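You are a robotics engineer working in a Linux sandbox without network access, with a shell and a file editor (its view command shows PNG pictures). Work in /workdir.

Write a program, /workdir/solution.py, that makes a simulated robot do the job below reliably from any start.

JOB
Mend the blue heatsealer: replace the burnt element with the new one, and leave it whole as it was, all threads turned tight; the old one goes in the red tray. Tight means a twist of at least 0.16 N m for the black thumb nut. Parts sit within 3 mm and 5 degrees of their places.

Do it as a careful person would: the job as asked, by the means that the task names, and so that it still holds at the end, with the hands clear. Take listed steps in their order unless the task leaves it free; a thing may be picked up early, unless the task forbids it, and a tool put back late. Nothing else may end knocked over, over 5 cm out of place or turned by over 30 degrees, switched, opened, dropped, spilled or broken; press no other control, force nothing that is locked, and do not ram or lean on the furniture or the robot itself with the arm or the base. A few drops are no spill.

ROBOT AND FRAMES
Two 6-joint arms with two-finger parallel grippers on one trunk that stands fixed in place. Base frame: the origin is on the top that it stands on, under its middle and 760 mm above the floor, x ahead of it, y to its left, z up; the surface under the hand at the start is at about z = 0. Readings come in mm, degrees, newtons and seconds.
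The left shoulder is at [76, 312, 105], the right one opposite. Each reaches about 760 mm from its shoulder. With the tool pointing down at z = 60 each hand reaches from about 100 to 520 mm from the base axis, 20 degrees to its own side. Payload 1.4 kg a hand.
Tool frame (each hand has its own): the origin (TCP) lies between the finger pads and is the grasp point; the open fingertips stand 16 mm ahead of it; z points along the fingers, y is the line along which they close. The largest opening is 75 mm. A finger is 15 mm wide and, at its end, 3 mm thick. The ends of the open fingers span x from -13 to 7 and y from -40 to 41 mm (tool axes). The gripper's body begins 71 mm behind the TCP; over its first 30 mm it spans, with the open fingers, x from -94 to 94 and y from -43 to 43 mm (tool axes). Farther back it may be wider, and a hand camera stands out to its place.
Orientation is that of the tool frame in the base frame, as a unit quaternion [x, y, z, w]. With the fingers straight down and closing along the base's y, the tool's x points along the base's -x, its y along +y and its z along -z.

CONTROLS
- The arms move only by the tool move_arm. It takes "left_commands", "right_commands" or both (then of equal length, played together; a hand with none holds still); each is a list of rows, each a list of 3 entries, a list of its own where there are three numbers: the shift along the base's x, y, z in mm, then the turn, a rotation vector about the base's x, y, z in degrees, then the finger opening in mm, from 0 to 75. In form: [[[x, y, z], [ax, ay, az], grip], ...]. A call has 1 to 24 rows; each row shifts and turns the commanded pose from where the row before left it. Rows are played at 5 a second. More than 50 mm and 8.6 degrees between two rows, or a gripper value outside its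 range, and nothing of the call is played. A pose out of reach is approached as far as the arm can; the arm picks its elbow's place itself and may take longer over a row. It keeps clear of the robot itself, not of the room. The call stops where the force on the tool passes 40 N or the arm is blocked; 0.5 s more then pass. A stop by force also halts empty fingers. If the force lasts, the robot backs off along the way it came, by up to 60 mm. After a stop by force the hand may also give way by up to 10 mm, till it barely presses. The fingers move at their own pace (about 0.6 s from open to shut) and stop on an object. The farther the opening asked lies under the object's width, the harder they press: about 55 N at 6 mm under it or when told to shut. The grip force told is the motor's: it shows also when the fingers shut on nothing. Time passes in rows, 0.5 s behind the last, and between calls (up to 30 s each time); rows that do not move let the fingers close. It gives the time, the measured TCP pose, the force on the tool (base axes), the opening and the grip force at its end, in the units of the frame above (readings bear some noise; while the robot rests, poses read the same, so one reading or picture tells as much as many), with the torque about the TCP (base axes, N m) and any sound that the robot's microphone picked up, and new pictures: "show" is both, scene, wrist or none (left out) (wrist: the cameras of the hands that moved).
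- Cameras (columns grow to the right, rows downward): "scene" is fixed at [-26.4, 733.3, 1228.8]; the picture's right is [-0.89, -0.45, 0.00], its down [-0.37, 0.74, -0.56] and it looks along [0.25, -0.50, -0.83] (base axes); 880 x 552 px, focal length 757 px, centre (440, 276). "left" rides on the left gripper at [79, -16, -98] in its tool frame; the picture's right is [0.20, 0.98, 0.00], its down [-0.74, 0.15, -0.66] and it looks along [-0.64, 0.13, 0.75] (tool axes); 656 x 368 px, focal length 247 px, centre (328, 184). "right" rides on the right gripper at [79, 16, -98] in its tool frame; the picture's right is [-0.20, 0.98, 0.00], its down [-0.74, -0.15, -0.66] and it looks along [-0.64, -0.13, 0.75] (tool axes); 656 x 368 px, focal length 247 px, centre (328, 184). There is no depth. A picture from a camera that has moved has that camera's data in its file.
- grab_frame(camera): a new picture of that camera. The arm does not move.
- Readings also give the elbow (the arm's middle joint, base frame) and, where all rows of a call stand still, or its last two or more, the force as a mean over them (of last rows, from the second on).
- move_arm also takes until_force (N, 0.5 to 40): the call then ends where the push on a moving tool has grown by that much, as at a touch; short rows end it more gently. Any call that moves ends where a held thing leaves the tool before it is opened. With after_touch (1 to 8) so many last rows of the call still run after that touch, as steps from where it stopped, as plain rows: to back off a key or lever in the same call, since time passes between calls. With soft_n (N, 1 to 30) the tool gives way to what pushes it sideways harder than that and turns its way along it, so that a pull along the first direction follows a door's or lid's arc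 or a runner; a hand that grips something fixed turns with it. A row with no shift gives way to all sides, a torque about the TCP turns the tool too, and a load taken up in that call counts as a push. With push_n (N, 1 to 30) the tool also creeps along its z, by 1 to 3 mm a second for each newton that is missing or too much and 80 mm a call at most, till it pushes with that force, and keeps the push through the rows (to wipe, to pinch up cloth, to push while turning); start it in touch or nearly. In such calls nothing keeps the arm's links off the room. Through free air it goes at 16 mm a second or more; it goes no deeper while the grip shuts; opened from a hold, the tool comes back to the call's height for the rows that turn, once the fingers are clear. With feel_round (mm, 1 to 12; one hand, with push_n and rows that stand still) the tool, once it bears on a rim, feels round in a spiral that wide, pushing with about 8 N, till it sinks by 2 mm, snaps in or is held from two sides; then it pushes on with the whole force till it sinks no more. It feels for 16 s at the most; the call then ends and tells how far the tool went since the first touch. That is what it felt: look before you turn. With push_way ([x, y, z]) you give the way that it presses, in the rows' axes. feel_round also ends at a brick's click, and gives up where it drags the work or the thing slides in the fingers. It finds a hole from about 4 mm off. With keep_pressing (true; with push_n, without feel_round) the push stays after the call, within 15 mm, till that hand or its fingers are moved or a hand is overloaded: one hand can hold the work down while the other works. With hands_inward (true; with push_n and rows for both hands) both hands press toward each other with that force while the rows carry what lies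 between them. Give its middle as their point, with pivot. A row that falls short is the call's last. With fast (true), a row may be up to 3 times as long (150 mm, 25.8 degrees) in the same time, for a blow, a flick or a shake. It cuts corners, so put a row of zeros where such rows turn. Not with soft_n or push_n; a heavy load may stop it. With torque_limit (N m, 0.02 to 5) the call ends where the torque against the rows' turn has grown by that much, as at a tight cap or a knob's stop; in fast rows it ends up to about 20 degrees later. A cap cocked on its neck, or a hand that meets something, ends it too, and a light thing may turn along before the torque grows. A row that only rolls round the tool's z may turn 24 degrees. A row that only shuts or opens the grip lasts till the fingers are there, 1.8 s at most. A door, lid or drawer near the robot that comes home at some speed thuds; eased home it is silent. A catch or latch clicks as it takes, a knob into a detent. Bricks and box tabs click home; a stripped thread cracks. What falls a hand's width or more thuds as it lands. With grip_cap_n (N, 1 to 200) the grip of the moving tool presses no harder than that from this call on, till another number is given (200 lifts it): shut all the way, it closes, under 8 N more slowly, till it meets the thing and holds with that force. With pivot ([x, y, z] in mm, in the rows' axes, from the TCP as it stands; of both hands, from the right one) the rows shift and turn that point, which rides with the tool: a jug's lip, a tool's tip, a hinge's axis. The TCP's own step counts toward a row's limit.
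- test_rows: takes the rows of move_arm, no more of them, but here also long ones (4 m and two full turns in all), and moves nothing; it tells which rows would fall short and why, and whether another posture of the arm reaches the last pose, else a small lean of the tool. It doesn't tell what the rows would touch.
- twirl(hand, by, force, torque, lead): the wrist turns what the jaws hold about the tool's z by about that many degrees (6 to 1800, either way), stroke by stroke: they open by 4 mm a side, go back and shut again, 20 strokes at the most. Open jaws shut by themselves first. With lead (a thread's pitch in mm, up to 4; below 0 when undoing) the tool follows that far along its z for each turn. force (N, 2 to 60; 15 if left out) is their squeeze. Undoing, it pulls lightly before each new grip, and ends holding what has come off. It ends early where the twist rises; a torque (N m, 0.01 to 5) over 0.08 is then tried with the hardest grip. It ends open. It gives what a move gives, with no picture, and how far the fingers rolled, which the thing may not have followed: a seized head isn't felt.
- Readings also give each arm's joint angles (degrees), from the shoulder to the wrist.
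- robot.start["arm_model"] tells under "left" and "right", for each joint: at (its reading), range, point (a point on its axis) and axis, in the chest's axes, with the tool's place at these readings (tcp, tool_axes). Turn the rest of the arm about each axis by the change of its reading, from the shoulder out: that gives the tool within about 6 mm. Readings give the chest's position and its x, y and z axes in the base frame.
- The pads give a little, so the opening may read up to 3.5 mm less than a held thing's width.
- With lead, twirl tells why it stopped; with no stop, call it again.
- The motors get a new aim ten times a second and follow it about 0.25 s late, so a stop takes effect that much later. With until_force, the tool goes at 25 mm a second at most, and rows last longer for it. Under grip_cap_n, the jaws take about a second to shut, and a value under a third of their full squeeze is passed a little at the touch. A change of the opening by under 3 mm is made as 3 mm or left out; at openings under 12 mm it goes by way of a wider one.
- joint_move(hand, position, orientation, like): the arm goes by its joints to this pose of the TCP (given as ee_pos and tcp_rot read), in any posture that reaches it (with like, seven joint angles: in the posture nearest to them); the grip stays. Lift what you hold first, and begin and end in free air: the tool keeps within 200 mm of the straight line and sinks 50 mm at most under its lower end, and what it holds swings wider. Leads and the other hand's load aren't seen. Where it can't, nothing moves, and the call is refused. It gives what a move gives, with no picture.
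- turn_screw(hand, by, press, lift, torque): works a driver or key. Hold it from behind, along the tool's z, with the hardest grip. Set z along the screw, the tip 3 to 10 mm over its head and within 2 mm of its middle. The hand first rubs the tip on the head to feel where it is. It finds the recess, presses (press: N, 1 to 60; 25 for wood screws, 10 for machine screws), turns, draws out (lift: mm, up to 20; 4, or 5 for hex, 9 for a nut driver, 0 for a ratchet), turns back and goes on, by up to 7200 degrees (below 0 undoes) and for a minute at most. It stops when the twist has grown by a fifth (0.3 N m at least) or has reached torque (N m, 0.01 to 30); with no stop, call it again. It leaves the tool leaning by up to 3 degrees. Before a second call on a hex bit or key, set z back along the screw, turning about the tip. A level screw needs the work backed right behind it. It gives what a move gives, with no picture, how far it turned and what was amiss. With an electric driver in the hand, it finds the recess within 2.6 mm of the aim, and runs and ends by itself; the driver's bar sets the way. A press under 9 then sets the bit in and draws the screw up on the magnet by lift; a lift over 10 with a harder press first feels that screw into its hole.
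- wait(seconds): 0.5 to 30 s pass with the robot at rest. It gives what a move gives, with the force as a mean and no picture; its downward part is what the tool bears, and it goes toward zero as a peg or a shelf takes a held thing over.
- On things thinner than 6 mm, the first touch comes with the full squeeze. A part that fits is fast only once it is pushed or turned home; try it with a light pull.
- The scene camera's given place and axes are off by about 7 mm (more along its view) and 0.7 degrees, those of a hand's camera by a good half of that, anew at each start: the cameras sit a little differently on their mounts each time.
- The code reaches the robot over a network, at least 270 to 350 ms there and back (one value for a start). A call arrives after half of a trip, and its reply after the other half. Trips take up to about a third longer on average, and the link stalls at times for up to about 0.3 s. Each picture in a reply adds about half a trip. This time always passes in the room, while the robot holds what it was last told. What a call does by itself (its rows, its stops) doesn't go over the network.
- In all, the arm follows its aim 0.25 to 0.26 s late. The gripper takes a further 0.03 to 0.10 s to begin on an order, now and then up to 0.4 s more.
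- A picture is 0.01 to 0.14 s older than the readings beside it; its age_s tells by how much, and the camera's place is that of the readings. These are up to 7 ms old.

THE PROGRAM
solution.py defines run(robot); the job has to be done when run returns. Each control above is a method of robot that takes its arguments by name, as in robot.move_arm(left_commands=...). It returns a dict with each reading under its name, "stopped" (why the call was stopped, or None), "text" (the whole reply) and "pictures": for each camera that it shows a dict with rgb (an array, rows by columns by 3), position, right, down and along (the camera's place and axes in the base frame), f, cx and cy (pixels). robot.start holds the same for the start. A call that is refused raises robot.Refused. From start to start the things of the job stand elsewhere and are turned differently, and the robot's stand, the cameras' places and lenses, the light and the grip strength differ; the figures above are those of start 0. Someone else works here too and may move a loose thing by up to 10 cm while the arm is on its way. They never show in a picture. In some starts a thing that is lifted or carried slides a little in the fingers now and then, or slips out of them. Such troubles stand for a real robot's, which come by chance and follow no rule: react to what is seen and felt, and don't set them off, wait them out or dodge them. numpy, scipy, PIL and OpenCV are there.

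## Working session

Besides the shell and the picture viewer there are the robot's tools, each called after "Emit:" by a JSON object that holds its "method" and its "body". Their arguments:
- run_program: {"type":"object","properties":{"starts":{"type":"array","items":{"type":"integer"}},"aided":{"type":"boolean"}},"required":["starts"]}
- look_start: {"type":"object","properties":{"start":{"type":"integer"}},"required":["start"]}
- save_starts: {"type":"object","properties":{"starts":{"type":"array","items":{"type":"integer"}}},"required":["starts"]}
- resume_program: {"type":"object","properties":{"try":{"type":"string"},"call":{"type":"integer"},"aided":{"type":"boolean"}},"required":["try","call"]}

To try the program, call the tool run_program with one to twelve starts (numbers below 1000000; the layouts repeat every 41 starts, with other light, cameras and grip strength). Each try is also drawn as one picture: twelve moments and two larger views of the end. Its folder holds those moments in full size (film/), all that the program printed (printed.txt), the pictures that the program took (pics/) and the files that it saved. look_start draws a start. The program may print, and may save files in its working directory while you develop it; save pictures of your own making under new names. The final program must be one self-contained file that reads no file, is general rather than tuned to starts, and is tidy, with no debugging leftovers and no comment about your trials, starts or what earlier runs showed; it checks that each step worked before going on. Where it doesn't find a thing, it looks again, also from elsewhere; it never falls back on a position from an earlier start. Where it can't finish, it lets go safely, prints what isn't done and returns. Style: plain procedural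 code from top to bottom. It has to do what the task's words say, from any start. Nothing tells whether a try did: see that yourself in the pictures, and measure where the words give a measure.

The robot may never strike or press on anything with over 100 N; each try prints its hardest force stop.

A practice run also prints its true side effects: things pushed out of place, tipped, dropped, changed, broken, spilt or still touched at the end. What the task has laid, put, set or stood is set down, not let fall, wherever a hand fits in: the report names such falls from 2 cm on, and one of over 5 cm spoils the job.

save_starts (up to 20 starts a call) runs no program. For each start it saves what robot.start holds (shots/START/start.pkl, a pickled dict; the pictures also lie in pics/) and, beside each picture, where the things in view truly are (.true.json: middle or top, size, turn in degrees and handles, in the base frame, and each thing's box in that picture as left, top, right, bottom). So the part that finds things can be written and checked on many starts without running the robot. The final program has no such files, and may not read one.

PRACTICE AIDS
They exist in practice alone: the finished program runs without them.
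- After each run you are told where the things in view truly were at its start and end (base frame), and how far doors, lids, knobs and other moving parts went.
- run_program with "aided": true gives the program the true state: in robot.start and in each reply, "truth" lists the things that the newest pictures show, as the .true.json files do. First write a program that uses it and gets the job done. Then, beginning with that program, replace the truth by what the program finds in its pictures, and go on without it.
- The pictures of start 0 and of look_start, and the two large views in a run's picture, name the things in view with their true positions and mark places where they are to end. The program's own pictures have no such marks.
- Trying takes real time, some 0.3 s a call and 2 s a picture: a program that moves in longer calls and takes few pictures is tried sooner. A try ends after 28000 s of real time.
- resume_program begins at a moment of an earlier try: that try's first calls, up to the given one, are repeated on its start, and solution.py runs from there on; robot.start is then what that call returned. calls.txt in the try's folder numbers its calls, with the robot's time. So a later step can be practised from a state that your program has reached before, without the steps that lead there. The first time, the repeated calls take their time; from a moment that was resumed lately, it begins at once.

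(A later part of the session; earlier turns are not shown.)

```bash
cd /workdir && cat src/e_see.py src/g_nut.py
```

```text
# ---------------------------------------------------------------- seeing the things
# world["poses"] holds the things whose poses are known, world["near"] where each was last, and
# world["fitted"] the parts that sit on the sealer.

def note(name, T):
    world["poses"][name] = world["near"][name] = T


def forget(name):
    world["poses"].pop(name, None)
    if name in world["fitted"]:
        world["fitted"].remove(name)


def items(names):
    return [(SHAPES[name], world["poses"][name]) for name in names]


def all_but(*names):
    return [name for name in world["poses"] if name not in names]


def seat_of(name):
    return world["poses"]["sealer"] @ SEATS[name]


def place_sealer(T):
    """Note the sealer, standing level, with what is fitted to it."""
    T = flat(*T[:2, 3], 0, yaw_of(T))
    move = T @ inv(world["poses"].get("sealer", np.eye(4)))
    for name in world["fitted"]:
        note(name, move @ world["poses"].get(name, SEATS[name]))
    note("sealer", T)


def search_sealer(view, near, reach):
    """The sealer's pose as this view has it, or None."""
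    parts = [(SHAPES[name], SEATS.get(name, np.eye(4))) for name in ["sealer"] + world["fitted"]]
    edges = np.concatenate([np.c_[apply(T, form["edges"][:, :3]), form["edges"][:, 3:]] for form, T in parts])
    whole, hits = dict(SHAPES["sealer"], edges=edges, covers=parts), []
    guesses = scatter(view, near, reach, [0], (0, 180))
    for T in search(view, whole, guesses, np.array([1.5, 1, 0.5, 0.2, 0.15, 0.5])):
        found = fit(view, [(form, T @ at) for form, at in parts], T[:3, 3], [8, 8, 8, 2.5, 2.5, 2.5], tries=2)
        if found["share"] > 0.68 and found["count"] > 200:
            hits.append((found["score"], found["move"] @ T))
    return max(hits, key=lambda hit: hit[0])[1] if hits else None


def match_sealer(view, tool, spread):
    shown = ["sealer"] + world["fitted"]
    return fit(view, items(shown), tool[:3, 3], spread, items(all_but(*shown)), 1 + int(spread[:3].max() / 3))


def sight_sealer(arm, view):
    """Correct the arm's error, and the view, by the sealer. Tells whether it was seen."""
    tool, sealer = true_pose(arm), world["poses"]["sealer"]
    spread = np.minimum(1.2 * doubt(arm) + np.repeat([1.0, 0.3], 3), np.repeat([12, 3], 3))
    found = match_sealer(view, tool, spread)
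    least = 50 if arm["seen"] else 200
    if found["share"] < 0.68 and in_picture(view, apply(sealer, grid((-100, 0, 100), [0], [DECK]))).sum() > 1:
        seen = search_sealer(view, sealer[:3, 3], 130)
        if seen is None:
            return False
        if len(arm["seen"]) > 3 and np.linalg.norm(gap(seen, sealer)[:2]) > 8:
            place_sealer(seen)
        else:
            tool = sealer @ inv(seen) @ tool
        found = match_sealer(dict(view, pose=tool @ arm["mount"]), tool, np.minimum(spread, np.repeat([3, 1], 3)))
    if found["share"] < 0.68 or found["count"] < least:
        return False
    learn(arm, inv(found["move"]) @ tool, found["cov"])
    view["pose"] = true_pose(arm) @ arm["mount"]
    return True


def sight_held(arm, view):
    """Measure how the held part lies in the fingers. A swivel too small to be sure of is left out."""
    name, tool = arm["held"], true_pose(arm)
    T, pads, others = tool @ arm["hold"], apply(inv(arm["hold"]), 12 * EZ), items(all_but(name))
    found = fit_part(view, name, T, [8, 1.2, 5, 1.5, 8, 0.6], others, pads, 3)
    if abs(found["twist"][4]) < (5 if name in NUTS else 2 if "element" in name else 0.7):
        found = fit_part(view, name, T, [6, 1.2, 4, 1.5, 0.05, 0.6], others, pads, 3)
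    if found["share"] > 0.6:
        arm["hold"] = inv(tool) @ found["pose"]
    note(name, tool @ arm["hold"])


def sight(arm):
    view = look(arm)
    view["sealer"] = sight_sealer(arm, view)
    if arm["held"]:
        sight_held(arm, view)
    return view


def seen_tints(view, name, T):
    """For each tint of the part, how well those of its marks that nothing hides have it."""
    values = {}
    for tint, marks in SHAPES[name]["marks"].items():
        points = apply(T, marks)
        seen = in_picture(view, points) & ~hidden(points + 3 * EZ, view["pose"][:3, 3], items(all_but(name)))
        values[tint] = np.r_[0, tint_maps(view)[tint][pixels_of(view, apply(inv(view["pose"]), points[seen]))]]
    return values


def convincing(view, name, found, least):
    return (found["share"] > least and found["count"] > (20 if name in NUTS else 60)
            and np.mean([values.mean() for values in seen_tints(view, name, found["pose"]).values()]) > 0.15)


def check_part(view, name, wide=1.0):
    """Measure a part near where it should be. Tells whether it is there."""
    spread = np.array([3, 3, 1.5, 1.5, 1.5, 1] if name in NUTS else [3, 3, 1.5, 1.5, 1, 1.5]) * wide
    found = fit_part(view, name, world["poses"][name], spread, items(all_but(name)), tries=2)
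    there = convincing(view, name, found, 0.62 if name in NUTS else 0.72)
    if there:
        note(name, found["pose"])
    return there


def toppled(name, guesses):
    """The level guesses, put at random on a side, upside down, or aslant on top of something."""
    rng, count = np.random.default_rng(0), len(guesses)
    half = (SHAPES[name]["high"] - SHAPES[name]["low"]) / 2
    roll = rng.choice([0, 0, 180] + [42, 90, 90] * (name in NUTS) + [90] * ("element" in name), count)
    pitch = rng.uniform(0, 35, count) * (rng.random(count) < 0.5) * rng.random(count) * (roll == 0)
    x, y, _ = apply(inv(world["poses"]["sealer"]), guesses[:, :3, 3]).T
    ground = DECK * ((np.abs(y) < 42) & (np.abs(x - 25) < 160)) + rng.uniform(0, 20, count) * (rng.random(count) < 0.6)
    lie = np.tile(np.eye(4), (count, 1, 1))
    lie[:, :3, :3] = Rotation.from_euler("xy", np.c_[roll, pitch], degrees=True).as_matrix()
    lie[:, 2, 3] = ground * (roll == 0) + np.abs(lie[:, 2, :3]) @ half - guesses[:, 2, 3]
    return guesses @ lie @ pose(-EZ * half[2])


def like_a_nut(view, name, T):
    """Whether there is something black and colourless at pose T, other than the dial or the second nut."""
    eye, tints = view["pose"][:3, 3], seen_tints(view, name, T)
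    others = [apply(world["poses"][other], 8 * EZ) for other in all_but(name) if other in NUTS]
    beside = np.cross([apply(world["poses"]["sealer"], DIAL), *others] - eye, unit(apply(T, 8 * EZ) - eye))
    return (np.percentile(tints["black"], 80) > 0.4 and np.percentile(tints["plain"], 65) > 0.8
            and np.linalg.norm(beside, axis=1).min() > 12 and (tilt_of(T) < 35 or T[2, 3] < 25))


def plausible(name, T):
    """Whether the part could rest there: on something, not in it, and not where it was sought in vain."""
    place = T[:3, 3]
    twins = [world["poses"][other][:3, 3] for other in all_but(name) if other.split()[-1] == name.split()[-1]]
    tried = [spot for sought, spot in world["refuted"] if sought == name and np.linalg.norm(spot - place) < 15]
    room = room_at(apply(T, SHAPES[name]["skin"]), [name, "leaflet"]).min()
    middle = room_at(apply(T, EZ[None] * SHAPES[name]["high"][2] / 2), [name, "leaflet"] + list(SEATS))[0]
    resting = -9 < room < 9 or name == "new element" and abs(room - REST_TOP) < 5
    return (resting and middle > -4 and len(tried) < 2 and all(np.linalg.norm((twin - place)[:2]) > 15 for twin in twins)
            and min(np.linalg.norm(place - arm["foot"]) for arm in world["arms"].values()) < 640)


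def search_tray(view, guesses):
    """Lay the tray's outline over the red in the view. Tells whether the two agree."""
    red, last, rng = tint_maps(view)["red"], world["near"]["tray"], np.random.default_rng(0)

    def covered(T, swell=1.0):
        corners = project(view, apply(T, TRAY_HULL * swell)).round().astype(np.int32)
        values = red[cv2.fillConvexPoly(np.zeros(red.shape, np.uint8), cv2.convexHull(corners), 1) > 0]
        return np.array([values.sum(), np.count_nonzero(values)])

    def worth(T):
        return covered(T)[0] * (1 - 0.001 * min(np.linalg.norm((T - last)[:3, 3]), 50))

    best = [last, *guesses[np.argsort(-tint_scores(view, SHAPES["tray"], guesses))[:100]]]
    for size in np.geomspace(30, 0.5, 12):
        best = sorted(best, key=worth, reverse=True)[:8]
        best += [T @ flat(*rng.normal(size=4) * size * (1, 0.3, 0, 0.25)) for T in best for _ in range(10)]
    inside = covered(best[0])
    around = covered(best[0], (1.2, 1.5, 1)) - inside
    there = inside[0] > max(0.5 * inside[1], 2000) and around[0] < -0.7 * around[1]
    if there:
        note("tray", best[0])
    return there


def candidates(view, name, guesses):
    """Rough poses of the part in the view, each with the spread of its fit."""
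    form = SHAPES[name]
    lying = search(view, form, guesses, np.array([1.5, 1, 0.1, 0.05, 0.03, 0.6]))
    rough = [(T, [5, 4, 0.7, 0.5, 0.3, 3]) for T in lying]
    if name in world["fallen"]:
        pitch = 2 if name in NUTS else 0.5
        for some in [guesses] + [scatter(view, T[:3, 3], 16, [0])[:6000] for T in lying[:2] if name in NUTS]:
            tipped = search(view, form, toppled(name, some), np.array([1.5, 1, 0.7, 1.5, pitch, 0.6]))
            rough += [(T, [5, 4, 5, 6, 2 + 2 * pitch, 3]) for T in tipped]
    return rough


def search_part(view, name, radius, centre=None):
    """Search the view for a thing around the centre, or where it was last. Tells whether it was found."""
    heights = [0, REST_TOP] if name == "new element" else [0, TRAY_FLOOR] if name == "burnt element" else [0]
    guesses = scatter(view, world["near"][name][:3, 3] if centre is None else centre, radius, heights)
    if name == "tray":
        return len(guesses) > 200 and search_tray(view, guesses)
    hits = []
    for T, spread in candidates(view, name, guesses):
        found = fit_part(view, name, T, spread, items(all_but(name)), tries=2)
        T = found["pose"]
        if convincing(view, name, found, 0.72) and plausible(name, T) and (name not in NUTS or like_a_nut(view, name, T)):
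            hits.append((found["score"] + 0.05 * (spread[2] < 1) + 0.1 * np.log(found["count"]), T))
    if hits:
        note(name, max(hits, key=lambda hit: hit[0])[1])
    return bool(hits)


def refute(name):
    world["refuted"].append((name, world["poses"][name][:3, 3]))
    forget(name)


def keep_track(view):
    """Follow the loose things in view that someone has moved."""
    for name in all_but("sealer", *world["fitted"], *[arm["held"] for arm in world["arms"].values()]):
        T = world["poses"][name]
        close = np.linalg.norm((T - view["pose"])[:3, 3]) < 400
        if close and in_picture(view, apply(T, SHAPES[name]["skin"])).mean() > 0.6:
            if name == "tray" or fit_part(view, name, T, [3, 3, 2, 1, 1, 1.5], items(all_but(name)))["share"] < 0.45:
                search_part(view, name, 130)


# ---------------------------------------------------------------- turning the nuts

NUT_PITCH, NUT_OPEN, NUT_SHUT = 10.0, 34.0, 14.0
THREAD_LEAD, THREAD_TURNS, TIGHT_READING = 0.8, 6.0, 0.34


def nut_hand(base, heading):
    """The hand's pose round a nut whose underside is at base."""
    return hand_pose(base + EZ * GRIPS["end nut"][1], heading, NUT_PITCH)


def stroke_span(arm, base):
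    """The widest span of headings through which the hand can turn a nut, up to half a turn."""
    headings = bearing(arm, base) + np.arange(-110, 111, 10)
    spans, run = [], []
    for heading in headings:
        roomy = usable(arm, [raised(nut_hand(base, heading), up) for up in (5, 32)], NUT_OPEN, SEATS, (3, 11))
        run = run + [heading] if roomy else []
        spans += [(run[-19:][0], heading)] if run else []
    low, high = max(spans, key=lambda span: span[1] - span[0] - abs(sum(span) / 2 - headings[11]) / 100, default=(0, 0))
    if high - low < 40:
        raise Trouble("the %s hand has no room to turn the nut" % arm["hand"])
    return low, high


def swing(arm, base, start, end, grip, step=20.0, hop=0.0, **options):
    """Set the grip, then swing the hand about the nut's axis from one heading to the other."""
    headings = np.linspace(start, end, int(np.ceil(abs(end - start) / step)) + 1)[1:-1]
    fast = step > 8
    if fast:
        headings = np.r_[headings, end - np.sign(end - start) * min(5, abs(end - start) / 2)]
    tools = [nut_hand(base + hop * EZ, heading) for heading in headings] + [nut_hand(base, end)]
    commands = lead(arm, [arm["q"]] + [reach(arm, T) for T in tools], arm["command"], 45, 25 if fast else 8.2)
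    return send(arm, [arm["command"]] * int(grip != arm["grip"]) + commands, grip, fast=fast, **options)


def go_round_nut(arm, name, clockwise):
    """Bring the open fingers round a nut on its stud, ready for a stroke. Gives the span of the strokes."""
    base = seat_of(name)[:3, 3]
    low, high = stroke_span(arm, base)
    headings = [(low + high) / 2] + ([low, high] if clockwise else [high, low])
    above = base + 27 * EZ
    travel(arm, nut_hand(above + 15 * EZ, headings[0]), grip=NUT_OPEN)
    if not confirm(sight(arm), name) or not seated(name):
        raise Trouble("the %s is not on its stud" % name)
    for start, end in zip(headings, headings[1:]):
        swing(arm, above, start, end, NUT_OPEN, 12)
        sight(arm)
    go(arm, nut_hand(base + EZ * THREAD_LEAD * world["turns"].get(name, 0), headings[-1]), pace=12)
    sight(arm)
    if name in world["fitted"]:
        world["fitted"].remove(name)
    return low, high


def grip_nut(arm, name, base, heading):
    settle(arm, nut_hand(base, heading), 1.6, 1.5)
    note(name, flat(*base))


def check_nut_grip(arm, name):
    if abs(arm["opening"] - GRIPS[name][0]) > 3:
        raise Trouble("the fingers lost the %s" % name)


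def undo_nut(arm, name):
    """Unscrew a nut until a light pull lifts it, and hold it above its stud."""
    low, high = go_round_nut(arm, name, clockwise=False)
    for _ in range(int(10 * 360 / (high - low))):
        turns = world["turns"].get(name, 0)
        base = seat_of(name)[:3, 3] + EZ * THREAD_LEAD * min(turns, THREAD_TURNS)
        grip_nut(arm, name, base, low)
        swing(arm, base, low, high, NUT_SHUT)
        check_nut_grip(arm, name)
        world["turns"][name] = turns = turns + (high - low) / 360
        if turns > THREAD_TURNS:
            before = true_pose(arm)[2, 3]
            go(arm, raised(nut_hand(base, high), 6.5), free=False)
            if true_pose(arm)[2, 3] > before + 3:
                world["turns"][name] = THREAD_TURNS
                hold(arm, name, inv(nut_hand(ORIGIN, 0)))
                go(arm, raised(nut_hand(base, high), 18), pace=8)
                return sight(arm)
            go(arm, nut_hand(base, high), free=False)
        swing(arm, base + 0.5 * EZ, high, low, NUT_OPEN, hop=5)
    raise Trouble("the %s does not come off" % name)


def do_up_nut(arm, name):
    """Screw a nut down in long strokes until it resists, then in short steps until it is tight."""
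    low, high = go_round_nut(arm, name, clockwise=True)
    seat, heading, turned, careful, torques = seat_of(name)[:3, 3], high, 0.0, 0, [0.0]
    while np.mean(torques[-2:]) < TIGHT_READING:
        if turned > THREAD_TURNS + 3:
            world["jammed"].add(name)
            raise Trouble("the %s does not get tight" % name)
        turns = world["turns"][name]
        base = seat + EZ * THREAD_LEAD * turns
        if heading < low + 4:
            swing(arm, base + 0.5 * EZ, heading, high, NUT_OPEN, hop=5)
            heading, torques = high, [0.0]
        if arm["grip"] == NUT_OPEN:
            grip_nut(arm, name, base, heading)
        base = base - EZ * (3 if turned < 1.5 else 1)
        if careful:
            end = heading - 4
            swing(arm, base, heading, end, NUT_SHUT, 4)
            torques.append(abs(arm["torque"][2]))
            careful = max(careful - 1, int(torques[-1] > 0.13))
        elif swing(arm, base, heading, low, NUT_SHUT, 20 if turns > 1 else 7, torque_limit=0.2)["stopped"]:
            end, careful = heading + wrap(yaw_of(true_pose(arm)) + 180 - heading), 8
        else:
            end, careful = low, 8 * int(abs(arm["torque"][2]) > 0.15)
        check_nut_grip(arm, name)
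        turned, world["turns"][name] = turned + (heading - end) / 360, max(turns - (heading - end) / 360, 0)
        heading = end
    swing(arm, seat, heading, heading + 3, NUT_SHUT, 4)
    set_grip(arm, NUT_OPEN)
    go(arm, nut_hand(seat + 27 * EZ, heading + 3), pace=12)
    found = fit_part(sight(arm), name, flat(*seat + 2 * EZ), [0.6, 0.6, 3, 0.5, 0.5, 1], items(all_but(name)), tries=2)
    if found["share"] < 0.55 or found["pose"][2, 3] > seat[2] + 2.5:
        world["jammed"].add(name)
        raise Trouble("the %s has stuck before it was down" % name)
    note(name, flat(*seat))
    world["fitted"].append(name)
    return np.mean(torques[-2:])
```

```bash
cd /workdir && cat src/f_handle.py src/h_job.py
```

```text
# ---------------------------------------------------------------- finding, taking and setting down

HOVER, GAPE, PINCH, PAD_HEIGHT = 35.0, 16.0, 12.0, 5.0
PITCHES = (10, 22, -5, 32, -20, -35, 45)
PARKING = {"frame": (95, 168), "cover": (40, 100), "burnt element": (-170, 95), "new element": (-170, 95),
           "end nut": (-190, 10), "hinge nut": (185, 95)}


def go_to_see(arm, point, turn=0):
    """Bring the camera to where it sees the point from afar. Tells whether it could."""
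    for swerve, pitch, far in product((0, 20, -20), (20, 32, 8, -5), (280, 230, 340)):
        T = hand_pose(ORIGIN, bearing(arm, point) + turn + swerve, pitch)
        T[:3, 3] = point - apply(T @ arm["mount"], far * unit(np.array([0, -0.38, 1])))
        if usable(arm, [T], 75, least=(40, 35)):
            travel(arm, T, grip=arm["grip"] if arm["held"] else 75)
            return True
    return False


def look_again(arm, name, turn):
    """Whether views from other sides bear out a find."""
    for other in sorted((turn - 40, turn + 40), key=abs):
        first = world["poses"][name]
        if go_to_see(arm, first[:3, 3], other) and search_part(sight(arm), name, 50, first[:3, 3]):
            if np.linalg.norm((world["poses"][name] - first)[:3, 3]) < (15 if name in NUTS else 25):
                return True
    refute(name)
    return False


def find(arm, name):
    """Look for a thing where it was last, from several sides, and then all over the table."""
    near = world["near"][name][:3, 3] * (1, 1, 0)
    spots = sorted(grid((220, 340, 460), range(-420, 421, 120), [0]), key=lambda spot: np.linalg.norm(spot - near))
    for count, (point, turn) in enumerate([(near, turn) for turn in (0, 50, -50)] + [(spot, 0) for spot in spots]):
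        if count > 2 and name in SEATS:
            world["fallen"].add(name)
        if go_to_see(arm, point, turn) and search_part(sight(arm), name, 200, point) and look_again(arm, name, turn):
            return
    raise Trouble("the %s is nowhere to be seen" % name)


def resting_pose(name):
    T = world["poses"][name]
    return level(T) if tilt_of(T) < (12 if name in NUTS else 2.5) else T


def nut_grips(arm, T):
    """For a toppled nut, those grips come first that need the least lean to set it upright."""
    if 20 < tilt_of(T) < 160:
        headings = np.degrees(np.arctan2(T[1, 2], T[0, 2])) + np.array([0, 180])
    else:
        headings = bearing(arm, T[:3, 3]) + sorted(range(-100, 101, 20), key=abs)
    choices = []
    for roll, pitch, heading in product((0, 12, -12, 24, -24), PITCHES, headings):
        x, y, _ = rot(EZ * heading)[:, 1] @ T[:3, :3]
        turn = flat(0, 0, 0, np.degrees(np.arctan2(-x, y)))
        pads = flat(*apply(T @ turn, (1.5, 0, 11.5)) + 0.2 * abs(roll) * EZ, heading) @ pose(ORIGIN, rot(EX * roll))
        choices.append((turn, inv(T @ turn) @ pads @ hand_pose(ORIGIN, 0, pitch) @ pose(-12 * EZ)))
    return choices if tilt_of(T) < 20 else sorted(choices, key=lambda one: one[1][2, 2] + 2 * abs(one[1][2, 1]))


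def grip_choices(arm, name):
    """Pairs of a turn that leaves the part looking the same and the tool's pose on it, the best first."""
    width, height, along = GRIPS[name]
    T = resting_pose(name)
    if name in NUTS:
        return nut_grips(arm, T)
    if tilt_of(T) > 50:
        return []
    ahead, roll = bearing(arm, T[:3, 3]) - yaw_of(T), np.degrees(8 / (width + GAPE))
    leans = [np.eye(4)] + [twist(np.array([0, 0, 3.3, s * roll, 0, 0]), PAD_HEIGHT * EZ) for s in (-1, 1)]
    return [(flat(0, 0, 0, turn), lean @ hand_pose((x, 0, height), 0, pitch))
            for places in ((along, -25), (0, -60, 30)) for lean in leans for x in places for pitch in (20, 10, 30, 0)
            for turn in sorted((0, 180), key=lambda turn: abs(wrap(turn - ahead)))]


def squared(grip):
    """The grip once the shutting fingers have rolled the part square to themselves."""
    return twist(np.r_[ORIGIN, -np.degrees(np.arcsin(grip[2, 1])) * EX], PAD_HEIGHT * EZ) @ grip


def can_grip(arm, name, tool):
    skip = [name] + ["rest"] * (name == "new element") + ["frame"] * bool(name in NUTS and tool[2, 3] > DECK)
    return usable(arm, [tool, raised(tool, HOVER)], GRIPS[name][0] + GAPE, skip)


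def in_sight(arm, name, tool):
    """Whether the camera sees the part past the sealer while the hand hovers over this grip."""
    form, eye = SHAPES[name], (raised(tool, HOVER) @ arm["mount"])[:3, 3]
    top = form["skin"][form["skin"][:, 2] == form["high"][2]]
    return hidden(apply(world["poses"][name], top), eye, items(["sealer"])).mean() < 0.25


def can_fit(arm, name, seat, grip):
    return tilt_of(grip) > 143 and can_grip(arm, name, seat @ grip)


def choose_grip(arm, name, goal):
    """The tool's pose on the part; if it can be, one that also serves at the goal."""
    T, choices = resting_pose(name), []
    for turn, grip in grip_choices(arm, name):
        if in_sight(arm, name, T @ turn @ grip) and can_grip(arm, name, T @ turn @ grip):
            serves = goal is None or can_fit(arm, name, goal, squared(grip))
            choices.insert(0 if serves else len(choices), (turn, grip))
            if serves:
                break
    if not choices:
        refute(name)
        raise Trouble("the %s hand cannot get at the %s" % (arm["hand"], name))
    turn, grip = choices[0]
    note(name, world["poses"][name] @ turn)
    return grip


def confirm(view, name):
    """Measure the part in a close view; where it is gone, search the view for it."""
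    if check_part(view, name) or check_part(view, name, 3):
        return True
    refute(name)
    search_part(view, name, 130)
    return False


def approach(arm, name, goal=None):
    """Bring the open hand over the part and measure it. Gives the tool's pose on the part."""
    for _ in range(6):
        if name not in world["poses"]:
            find(arm, name)
        grip = choose_grip(arm, name, goal)
        before = resting_pose(name)
        travel(arm, raised(before @ grip, HOVER), grip=GRIPS[name][0] + GAPE)
        if confirm(sight(arm), name) and np.abs(gap(resting_pose(name), before)).max() < 5:
            world["refuted"].clear()
            return grip
    raise Trouble("the %s cannot be made out" % name)


def take(arm, name, grip):
    """Take the part that the hand hovers over, and lift it a little."""
    width = GRIPS[name][0]
    go(arm, raised(resting_pose(name) @ grip, 13))
    if not confirm(sight(arm), name):
        raise Trouble("the %s is not where it was" % name)
    T = resting_pose(name)
    on_table = tilt_of(T) < 1 and T[2, 3] < 9 and free_round(name, T) > 6
    tool = raised(T, -max(T[2, 3], 0) * on_table) @ grip
    go(arm, raised(tool, 1), pace=5)
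    settle(arm, tool, 0.8, 0.9, apply(inv(grip), [[-60, 0, 0], [60, 0, 0]] if name not in NUTS else [ORIGIN]), 10)
    set_grip(arm, max(width - PINCH, 0))
    if not width - 4 < arm["opening"] < width + 3:
        raise Trouble("the fingers missed the %s" % name)
    hold(arm, name, inv(squared(grip)))
    go(arm, raised(tool, 21 if seated(name) else 8), pace=4, free=False)
    sight(arm)


def hold(arm, name, lie):
    if name in world["fitted"]:
        world["fitted"].remove(name)
    world["fallen"].discard(name)
    arm.update(held=name, hold=lie)


def release(arm):
    """Open the fingers, rise, and see that the part lies where it was let go."""
    name, arm["held"] = arm["held"], None
    if tilt_of(world["poses"][name]) > 8:
        world["fallen"].add(name)
    set_grip(arm, GRIPS[name][0] + GAPE)
    rise(arm, HOVER)
    if not confirm(sight(arm), name):
        raise Trouble("the %s did not stay where it was put" % name)


def free_round(name, T):
    return room_at(apply(T, SHAPES[name]["skin"]), [name, "table"]).min()


def landing(arm):
    """The held part, as upright as the hand can lean it, where it or a fingertip meets a ground at height zero."""
    grip = inv(arm["hold"])
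    pitch = np.degrees(np.arctan2(grip[0, 2], -grip[2, 2]))
    T = pose(ORIGIN, rot(EY * (pitch - np.clip(pitch, min(PITCHES), max(PITCHES)))))
    points = np.r_[SHAPES[arm["held"]]["skin"], apply(grip, [[-6, 0, 13], [5, 0, 15]])]
    return raised(T, -apply(T, points)[:, 2].min())


def can_let_go(arm, goal, skip=(), least=6):
    tools = [raised(goal, up) @ inv(arm["hold"]) for up in (0, HOVER)]
    return usable(arm, tools, GRIPS[arm["held"]][0] + GAPE, skip, (-2, least))


def parking_place(arm, last=None):
    """A free place on the table for the held part, from which it can be taken again; the last one if that will do."""
    name, sealer = arm["held"], world["poses"]["sealer"]
    if last is not None and free_round(name, last) > 14 and can_let_go(arm, raised(last, 2)):
        return flat(*last[:2, 3], 0, np.degrees(np.arctan2(-last[0, 1], last[1, 1]))) @ landing(arm)
    for shift in sorted(grid(range(-300, 301, 15), range(-90, 151, 10), [0]), key=np.linalg.norm):
        T = sealer @ flat(*PARKING[name] + shift[:2])
        turns = [bearing(arm, T[:3, 3]) - yaw_of(T) + turn for turn in (0, -30, 30, -60, 60)] if name in NUTS else [0]
        for goal in (T @ flat(0, 0, 0, turn) @ landing(arm) for turn in turns):
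            if free_round(name, goal) > 20 and can_let_go(arm, goal, least=11):
                return goal
    raise Trouble("there is no free place for the %s" % name)


def place_in_tray(arm, _=None):
    for x, turn in product((0, 12, -12), (0, 180)):
        goal = world["poses"]["tray"] @ flat(x, 0, TRAY_FLOOR, turn) @ landing(arm)
        if can_let_go(arm, goal, ["leaflet"]):
            return goal
    raise Trouble("the tray is out of reach")


def set_down(arm, choose_place):
    """Carry the held part to its place, see that the place is still there and free, and set it down."""
    goal = choose_place(arm)
    for _ in range(4):
        carry(arm, goal)
        view = sight(arm)
        if choose_place is place_in_tray and not search_part(view, "tray", 150):
            forget("tray")
            raise Trouble("the tray is not where it was")
        keep_track(view)
        last, goal = goal, choose_place(arm, goal)
        if np.abs(gap(goal, last)).max() < 8:
            go(arm, raised(goal, 4) @ inv(arm["hold"]), pace=6)
            go(arm, raised(goal, -3) @ inv(arm["hold"]), pace=3, free=False)
            return release(arm)
    raise Trouble("the place for the %s keeps changing" % arm["held"])


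# ---------------------------------------------------------------- fitting a part
# A long part goes on with its near end first. For each part: how far its ends are from its middle,
# the height over its seat at which it meets its pins or studs, and the height at which it rests.

ENTRIES = {"new element": (PIN_X, 12.0, 0.0), "burnt element": (PIN_X, 12.0, 0.0), "cover": (84.0, 7.5, 0.0),
           "frame": (STUD_X, 15.5, 0.0), "end nut": (1.0, 12.5, 4.8), "hinge nut": (1.0, 12.5, 4.8)}
TRIALS = ((0, 0), (0, 0), (0, 0.9), (0, -0.9), (1, 0), (-1, 0), (0, 1.8), (0, -1.8))


def ends_off(name, T):
    """How far the near and the far end of a part at pose T are from their seats."""
    ends = np.outer((-1, 1), EX) * ENTRIES[name][0]
    local = apply(inv(seat_of(name)) @ T, ends)
    return local[np.argsort(local[:, 0])] - ends


def seated(name):
    """Whether the part is at its seat; a nut may be anywhere up its stud."""
    T = world["poses"][name]
    off = np.abs(ends_off(name, T))
    if name in NUTS:
        return np.linalg.norm(off.mean(0)[:2]) < 3 and off[:, 2].mean() < 8 and tilt_of(T) < 12
    return off[:, :2].max() < 2.3 and off[:, 2].max() < 2 and tilt_of(T) < 4


def over_seat(name, seat, near, far):
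    """The pose with the part's ends at these offsets from their seats."""
    near, far = np.array(near, float), np.array(far, float)
    slope = np.degrees((far - near) / (2 * ENTRIES[name][0])) * (name not in NUTS)
    return seat @ pose((near + far) / 2, rot((0, -slope[2], slope[1])))


def creep(arm, T, within, rounds):
    """Bring the held part to pose T, minding its ends."""
    ends = apply(arm["hold"], np.outer((-1, 1), EX) * ENTRIES[arm["held"]][0])
    return settle(arm, T @ inv(arm["hold"]), within, 0.9, ends, rounds)


def sink(arm, seat, start, end):
    """Lower the held part's ends from one pair of heights to another. Where one catches, lift it and try beside."""
    name, drift = arm["held"], np.zeros(3)
    entering = 0 if start[0] > end[0] else 1

    def off():
        return ends_off(name, true_pose(arm) @ arm["hold"])

    def target(heights):
        return over_seat(name, seat, aim * (entering == 0) + EZ * heights[0], aim + EZ * heights[1])

    for count, shift in enumerate(TRIALS):
        aim = np.append(shift, 0) - drift
        if count:
            creep(arm, target(np.add(start, 0.5)), 0.5, 10)
        for heights in np.linspace(start, end, 2 + int(np.subtract(start, end).max() / 2.5))[1:]:
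            creep(arm, target(heights), 0.9, 3)
        sight(arm)
        if (off()[:, 2] < np.add(end, (2.2, 5))).all():
            return True
        landed = off() - ends_off(name, target(end))
        drift = (drift + np.clip(landed[entering], -1.5, 1.5) * (1, 1, 0)) / 2
    return False


def ease_in(arm, seat):
    """Put the held part on its pins or studs and lower it until it rests."""
    name = arm["held"]
    _, entry, bottom = ENTRIES[name]
    lean = 0 if name in NUTS else 7
    stages = [(entry + 1.5, entry + 1.5 + lean), (entry - 5.5, entry - 5.5 + lean), (entry - 5.5, entry - 5.5), (bottom, bottom)]
    for _ in range(2):
        go(arm, over_seat(name, seat, EZ * (entry + 6), EZ * (entry + 6 + lean)) @ inv(arm["hold"]), pace=5, free=False)
        for within in (1.0, 0.45):
            sight(arm)
            creep(arm, over_seat(name, seat, EZ * stages[0][0], EZ * stages[0][1]), within, 14)
        if all(sink(arm, seat, start, end) for start, end in zip(stages, stages[1:]) if start != end):
            return
    raise Trouble("the %s does not go on" % name)


# ---------------------------------------------------------------- the job

def get_bearings(arm):
    """Find how the camera sits on the hand, and learn the arm's error from several views of the sealer."""
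    seen, side = 0, 1 if arm["hand"] == "right" else -1
    for turn, x in ((0, -40), (-35, 0), (35, -60), (0, 60), (-60, -100), (60, 0)):
        if seen < 3 and go_to_see(arm, apply(world["poses"]["sealer"], [side * x, 0, DECK]), side * turn):
            if not arm["seen"]:
                mount, share = fit_mount(arm["hand"], snapshot(arm), arm["opening"])
                if share < 0.55:
                    continue
                arm["mount"] = mount
            seen += sight(arm)["sealer"]
    if seen < 2:
        raise Trouble("the %s hand does not see the sealer" % arm["hand"])


def scene_view():
    """The scene camera's first picture, with the arms masked out."""
    picture = world["robot"].start["pictures"]["scene"]
    axes = Rotation.from_matrix(np.array([picture["right"], picture["down"], picture["along"]]).T)
    view = make_view(picture, pose(picture["position"], axes.as_matrix()))
    mask = view["mask"].astype(np.uint8)
    for arm in world["arms"].values():
        (centres,), radii = arm_balls(arm, arm["q"][None], arm["opening"])
        sizes = radii * view["f"] / np.linalg.norm(centres - picture["position"], axis=1)
        for spot, size in zip(project(view, centres), sizes):
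            cv2.circle(mask, spot.astype(int).tolist(), int(size), 1, -1)
    return dict(view, mask=mask > 0)


def find_sealer(arm):
    """Look for the sealer in the scene picture and, failing that, with the hand's camera."""
    middle = np.array([380.0, 0, 0])
    T = search_sealer(scene_view(), middle, 280)
    for turn, y in product((0, 25, -25), (-60, 20)):
        if T is None and go_to_see(arm, middle + (0, y, DECK), turn):
            T = search_sealer(look(arm), middle, 200)
    if T is None:
        raise Trouble("the sealer is nowhere to be seen")
    place_sealer(T)


def survey(arm, _):
    if "sealer" not in world["poses"]:
        find_sealer(arm)
    get_bearings(arm)
    for name in ("new element", "tray"):
        if name not in world["poses"]:
            world["near"][name] = flat(*arm["foot"][:2] + (260, 130))
            find(arm, name)
    T = world["poses"]["new element"]
    if T[2, 3] > REST_TOP / 2:
        world["fixtures"].append(("rest", flat(*T[:2, 3], 0, yaw_of(T)), box(100, 13, 0, REST_TOP)))


def lift_off(arm, name):
    """Take a part from the sealer, or from wherever it has got to."""
    if name in NUTS and name in world["poses"] and seated(name):
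        return undo_nut(arm, name)
    grip = approach(arm, name)
    if name in NUTS and seated(name):
        return undo_nut(arm, name)
    take(arm, name, grip)


def take_off(arm, name):
    if not arm["seen"]:
        get_bearings(arm)
    if name not in world["poses"]:
        approach(arm, name)
    T = world["poses"][name]
    if T[2, 3] > 4 or tilt_of(T) > 5 or free_round(name, T) < 15:
        lift_off(arm, name)
        set_down(arm, parking_place)


def in_tray(name):
    ends = apply(inv(world["poses"]["tray"]) @ world["poses"][name], SHAPES[name]["skin"])
    return (np.abs(ends[:, :2]) < (122, 39)).all() and ends[:, 2].max() < 22


def discard(arm, name):
    if "tray" not in world["poses"]:
        find(arm, "tray")
    lift_off(arm, name)
    set_down(arm, place_in_tray)
    search_part(sight(arm), "tray", 50)
    if not in_tray(name):
        raise Trouble("the %s is not in the tray" % name)


def put_on(arm, name):
    seat = seat_of(name)
    if name in NUTS:
        seat = flat(*seat[:3, 3], np.mean(stroke_span(arm, seat[:3, 3])))
    if name == "cover":
        element = inv(seat) @ world["poses"]["new element"]
        seat = seat @ flat(0, element[1, 3], 0, yaw_of(element))
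    grip = approach(arm, name, seat)
    if not seated(name):
        take(arm, name, grip)
        if not can_fit(arm, name, seat, inv(arm["hold"])):
            raise Trouble("the %s has to be gripped anew" % name)
        carry(arm, raised(seat, ENTRIES[name][1] + 6))
        ease_in(arm, seat)
        release(arm)
        if not seated(name):
            raise Trouble("the %s does not sit right" % name)
    if name not in NUTS:
        T = world["poses"][name]
        note(name, flat(*T[:2, 3], seat[2, 3], yaw_of(T)))
        world["fitted"].append(name)


def screw_on(arm, name):
    if name in world["jammed"]:
        take_off(arm, name)
        world["jammed"].remove(name)
    put_on(arm, name)
    print("the %s is tight at a reading of %.2f N m" % (name, do_up_nut(arm, name)))


def let_go(arm):
    """Lower the held part on to whatever is under it and open the fingers."""
    name = arm["held"]
    for _ in range(3):
        room = room_at(apply(world["poses"][name], SHAPES[name]["skin"]), [name]).min()
        go(arm, raised(true_pose(arm), -max(room, 0)), pace=4, free=False)
    world["fallen"].add(name)
    release(arm)


def withdraw(arm):
    """Set down what the hand holds, open it and lift it clear."""
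    if arm["held"]:
        try:
            return set_down(arm, parking_place)
        except Trouble as trouble:
            print("trouble:", trouble)
    if arm["held"]:
        let_go(arm)
    elif room_at(true_pose(arm)[None, :3, 3])[0] < 45:
        set_grip(arm, max(min(arm["opening"] + 10, 75), arm["grip"]))
        rise(arm, 30)


def rest(arm, _=None):
    heading = 55 if arm["hand"] == "left" else -25
    travel(arm, hand_pose(arm["foot"] * (1, 1, 0) + rot(EZ * heading) @ (260, 0, 150), heading, 10))


def persist(step, arm, name):
    """Do a step, and begin it anew when it goes wrong. Tells whether it was done."""
    for attempt in range(8):
        try:
            if attempt:
                withdraw(world["arms"][world["busy"] or arm["hand"]])
            if world["busy"] not in (None, arm["hand"]):
                rest(world["arms"][world["busy"]])
            world["busy"] = arm["hand"]
            step(arm, name)
            arm["barred"].clear()
            return True
        except (Trouble, world["robot"].Refused) as trouble:
            print("trouble:", trouble)
    return False


def give_up(arm):
    for step in (withdraw, withdraw, rest):
        try:
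            step(arm)
        except (Trouble, world["robot"].Refused) as trouble:
            print("trouble:", trouble)


STEPS = (("find the sealer, the new element and the tray", survey, "right", None),
         ("take the end nut off", take_off, "right", "end nut"),
         ("take the hinge nut off", take_off, "left", "hinge nut"),
         ("take the frame off", take_off, "right", "frame"),
         ("take the cover off", take_off, "right", "cover"),
         ("put the burnt element in the tray", discard, "right", "burnt element"),
         ("fit the new element", put_on, "right", "new element"),
         ("fit the cover", put_on, "right", "cover"),
         ("fit the frame", put_on, "right", "frame"),
         ("screw the end nut on", screw_on, "right", "end nut"),
         ("screw the hinge nut on", screw_on, "left", "hinge nut"),
         ("take the hands away", rest, "left", None))


def run(robot):
    set_up(robot)
    for index, (_, step, hand, name) in enumerate(STEPS):
        if not persist(step, world["arms"][hand], name):
            give_up(world["arms"][world["busy"]])
            print("not done:", "; ".join(words for words, *_ in STEPS[index:]))
            return
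    print("the sealer is mended")
```

```bash
cd /workdir && cat dev.py main.py build.sh ed.py st.sh; ls
```

```text
# ======== development only
import pickle, time, os, traceback, warnings
warnings.simplefilter('ignore',UserWarning)
np.set_printoptions(suppress=True, precision=2, linewidth=170)
DEV={'n':0,'calls':0,'last':{'time':0},'log':open('log.txt','w',buffering=1),'truth':{}}
CAP=1700
_print=print
def LOG(*a): _print('[%d|%.0f]'%(DEV['calls'],DEV['last'].get('time',0)),*a,file=DEV['log'])
def print(*a): LOG('##',*a);_print('[%d]'%DEV['calls'],*a)
TN={'frame':'clamp frame','cover':'brown element cover','burnt element':'burnt element','new element':'element','end nut':'black thumb nut','hinge nut':'black thumb nut','tray':'red tray','sealer':'blue heatsealer'}
def xt(name): return [(t['centre'],t['yaw'],t.get('tilt')) for t in DEV['last'].get('truth',[]) if t['name']==TN[name]]
def rel(T): g=inv(world['poses']['sealer'])@T;return '(%.1f %.1f %.1f|%.1f %.1f %.1f)'%(*g[:3,3],*Rotation.from_matrix(g[:3,:3]).as_euler('xyz',degrees=True))
_look=look
def look(arm):
    v=_look(arm);DEV['n']+=1;v['n']=DEV['n']
    os.makedirs('looks',exist_ok=True)
    pickle.dump(dict(png=cv2.imencode('.png',v['rgb'])[1],pose=v['pose'],f=v['f'],hand=arm['hand'],mount=arm['mount'],opening=arm['opening'],q=arm['q'],play=arm['play'],read=chain(arm,arm['q'])[0],
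       poses=dict(world['poses']),near=dict(world['near']),fixtures=list(world['fixtures']),fallen=set(world['fallen']),fitted=list(world['fitted']),held=arm['held'],hold=arm['hold'],call=DEV['calls'],truth=DEV['last'].get('truth')),open('looks/%03d.pkl'%v['n'],'wb'))
    for t in DEV['last'].get('truth',[]):
        if t['name'] in('red tray','blue heatsealer','element'):
            o=DEV['truth'].get(t['name'])
            if o is not None and np.abs(np.subtract(o,t['centre'])).max()>1.5 and arm['held']!='new element': LOG('   TRUTH moved',t['name'],o,t['centre'],t['yaw'])
            DEV['truth'][t['name']]=t['centre']
    return v
class Counter:
    def __init__(s,robot): s.r=robot;s.start=robot.start;s.Refused=robot.Refused
    def __getattr__(s,k):
        f=getattr(s.r,k)
        def g(*a,**kw):
            assert DEV['last'].get('time',0)<CAP,'time cap'
            DEV['calls']+=1;r=f(*a,**kw);DEV['last']=r
            x=[l for l in r['text'].split('\n') if not l.startswith(('left_','right_','time:','chest ','left joints','right joints')) and l.strip() and 'pictur' not in l]
            if x and k=='move_arm': LOG('   <%s>'%(' | '.join(x)[:300]))
            return r
        return g
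def checkpoint(name):
    LOG('== checkpoint',name,'call',DEV['calls'],'look',DEV['n'])
    pickle.dump(({k:v for k,v in world.items() if k!='robot'},{k:DEV[k] for k in('n','calls')}),open('ck_%s.pkl'%name,'wb'))
def restore(robot,fn):
    w,d=pickle.load(open(fn,'rb'));world.clear();world.update(w,robot=robot);world.setdefault('jammed',set());[a.setdefault('barred',[]) for a in world['arms'].values()];DEV.update(d)
def wrapf(name,after,before=None):
    f=globals()[name]
    def g(*a,**k):
        c=DEV['calls'];t=time.process_time();b=before(*a,**k) if before else None
        r=f(*a,**k);m=after(r,b,*a,**k)
        if m: LOG(m+(' {%d calls}'%(DEV['calls']-c) if DEV['calls']>c else '')+(' {%.0fs cpu}'%(time.process_time()-t) if time.process_time()-t>3 else ''))
        return r
    globals()[name]=g
wrapf('match_sealer',lambda r,b,view,tool,spread:'  look %d sealer sp %.1f %s %.2f n%d'%(view.get('n',0),spread[:3].max(),r['twist'].round(1),r['share'],r['count']))
wrapf('search_sealer',lambda r,b,*a:'  search_sealer %s'%(None if r is None else (r[:3,3].round(),round(yaw_of(r),1)),))
wrapf('fit_part',lambda r,b,*a,**k:DEV.update(fp=r))
_fm=fit_mount
def fp(): return '%.2f n%d'%(DEV['fp']['share'],DEV['fp']['count'])
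wrapf('sight_held',lambda r,b,arm,view:'    held %s %s %s slid %s %s'%(arm['held'],fp(),rel(world['poses'][arm['held']]),gap(inv(b)@arm['hold'],np.eye(4)).round(1),xt(arm['held'])),lambda arm,view:arm['hold'])
wrapf('check_part',lambda r,b,view,name,*a:'    check %s %s %s %s %s'%(name,r,fp(),rel(DEV['fp']['pose']),xt(name)))
wrapf('search_part',lambda r,b,view,name,*a:'    SEARCH %s %s %s'%(name,rel(world['poses'][name]) if r else None,xt(name)))
wrapf('plan',lambda r,b,arm,goal:'  plan %d'%len(r) if len(r)>1 else None)
wrapf('carry',lambda r,b,arm,goal:'  carried to %s at %s'%(rel(goal),rel(true_pose(arm)@arm['hold'])))
wrapf('choose_grip',lambda r,b,arm,name,goal:'  grip %s x %.0f pitch %.0f at %s'%(name,r[0,3],180-tilt_of(r),rel(world['poses'][name])))
wrapf('take',lambda r,b,arm,name,grip:'  took %s opening %.1f'%(name,arm['opening']))
wrapf('creep',lambda r,b,arm,T,*a:'      creep %s want %s got %s F %s'%(r,ends_off(arm['held'],T).round(1).ravel(),ends_off(arm['held'],true_pose(arm)@arm['hold']).round(1).ravel(),arm['force']))
wrapf('sink',lambda r,b,arm,seat,s,e:'  sink %s %s'%(e,r))
wrapf('stroke_span',lambda r,b,*a:'  span %.0f %.0f'%r)
wrapf('swing',lambda r,b,arm,base,s,e,grip,*a,**k:'      swing %.0f>%.0f %s %s F %s M %.2f o %.1f'%(s,e,'shut' if grip<20 else 'open',gap(true_pose(arm),nut_hand(base,e))[[0,1,2,5]].round(1),arm['force'],arm['torque'][2],arm['opening']))
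wrapf('fit_mount',lambda r,b,hand,p,o:'  mount %s %s %.2f / start %s'%(hand,gap(r[0],mount_pose(hand,np.zeros(6))).round(1),r[1],(lambda m:(gap(m[0],mount_pose(hand,np.zeros(6))).round(1),round(m[1],2)))(_fm(hand,world['robot'].start['pictures'][hand],75))))
JL=open('joints.txt','w',buffering=1)
wrapf('send',lambda r,b,arm,c,*a,**k:_print(DEV['calls'],int(arm['hand']=='left'),len(c),int(bool(arm['held'])),*np.r_[b,arm['command'],arm['q'],arm['sag'],arm['force']].round(3),file=JL),lambda arm,*a,**k:arm['q'])
def topple(arm,name,tilts):
    global landing,PITCHES
    keep=landing,PITCHES
    def landing(arm):
        T=pose(ORIGIN,rot(EY*tilt));return raised(T,-apply(T,SHAPES[name]['skin'])[:,2].min())
    PITCHES=(45,)
    for tilt in tilts:
        LOG('INJECT topple',tilt)
        for _ in range(3):
            try: lift_off(arm,name);break
            except Trouble as e: LOG('inject:',e)
        try: set_down(arm,parking_place)
        except Trouble as e: LOG('inject:',e)
    landing,PITCHES=keep
    forget(name);world['fallen'].add(name);LOG('INJECT done',xt(name))
_persist=persist
def persist(step,arm,name):
    i=[k for k,s in enumerate(STEPS) if s[1] is step and s[3]==name][0]
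    if i in INJECT:
        j=INJECT[i];step0,arm0,name0=step,arm,name;arm=world['arms'][j[0]]
        if world['busy']!=arm['hand']: rest(world['arms'][world['busy']]);world['busy']=arm['hand']
        j[1](arm);arm=arm0
    checkpoint(str(i));LOG('=====',STEPS[i][0]);return _persist(step,arm,name)
_run=run
def run(robot):
    robot=Counter(robot)
    try:
        if RESUME:
            restore(robot,'/workdir/runs/%s/ck_%d.pkl'%RESUME)
        else: set_up(robot)
        for index,(_,step,hand,name) in enumerate(STEPS):
            if index<(RESUME[1] if RESUME else 0) or index>LAST: continue
            if not persist(step,world['arms'][hand],name): print('NOT DONE',index);break
        else: print('ALL DONE')
        checkpoint('end')
    except Exception: print(traceback.format_exc())
RESUME=None;LAST=99;INJECT={}
cat src/*.py dev.py main.py > solution.py
import re
def sub(fn,a,b,count=1):
    fn='/workdir/'+(fn if fn in('dev.py','lib.py') else 'src/'+fn);s=open(fn).read()
    assert s.count(a)>=1,('missing',fn,a[:60])
    assert count!=1 or s.count(a)==1,('many',fn,a[:60])
    open(fn,'w').write(s.replace(a,b))
def setf(fn,name,text):
    """replace top-level function"""
    fn='/workdir/src/'+fn;s=open(fn).read()
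    m=re.search(r'^def %s\(.*?(?=^\S|\Z)'%name,s[:],re.S|re.M) if False else None
    i=s.index('\ndef %s('%name)+1
    m=re.search(r'\n\n\n(?=\S)|\n*\Z',s[i:]);j=i+m.start()
    open(fn,'w').write(s[:i]+text.strip('\n')+s[j:] if text else s[:i]+s[i+m.end():])
for r in runs/$1_*; do echo "$r: $(grep -E '=====|  sink |trouble' $r/log.txt | sed -E 's/^\[[0-9]+\|[0-9]+\] +//; s/===== (fit the new |fit the |screw the )/\n   /; s/=====.*//; s/sink \(([-0-9.]+), ([-0-9.]+)\) (T|F)[a-z]+ \{([0-9]+) calls\}/\3\4/; s/## trouble:/!!/; s/\{[0-9]+s cpu\}//' | tr '\n' ' ' | sed 's/  */ /g')"; done
V.pkl
armfit.py
armfit2.py
ba0.py
ba1.py
ba2.pkl
ba2.py
base0.py
build.sh
dev.py
e1.py
e10.py
e2.py
e3.py
e4.py
e5.py
e6.py
e7.py
e8.py
e9.py
ed.py
el.pkl
eng0.py
exp1.py
exp2.py
exp3.py
exp4.py
fing.pkl
fingers_fit.py
geo0.py
joints.txt
kin.py
lib.py
log.txt
main.py
mont.py
nutfeat.pkl
nuthits.pkl
o0
o1
obs.pkl
pics
runs
shots
solution.py
src
src_old1
src_old2
src_old3
st.sh
start0
t1.py
t10.py
t11.py
t12.py
t13.py
t14.py
t15.py
t16.py
t17.py
t18.py
t19.py
t2.py
t20.py
t21.py
t22.py
t23.py
t24.py
t25.py
t26.py
t27.py
t28.py
t29.py
t3.py
t30.py
t31.py
t32.py
t33.py
t4.py
t40.py
t41.py
t42.py
t43.py
t44.py
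t5.py
t6.py
t7.py
t8.py
t9.py
tt.py
v
vd.py
vl.py
vz.py
zoom.py
```

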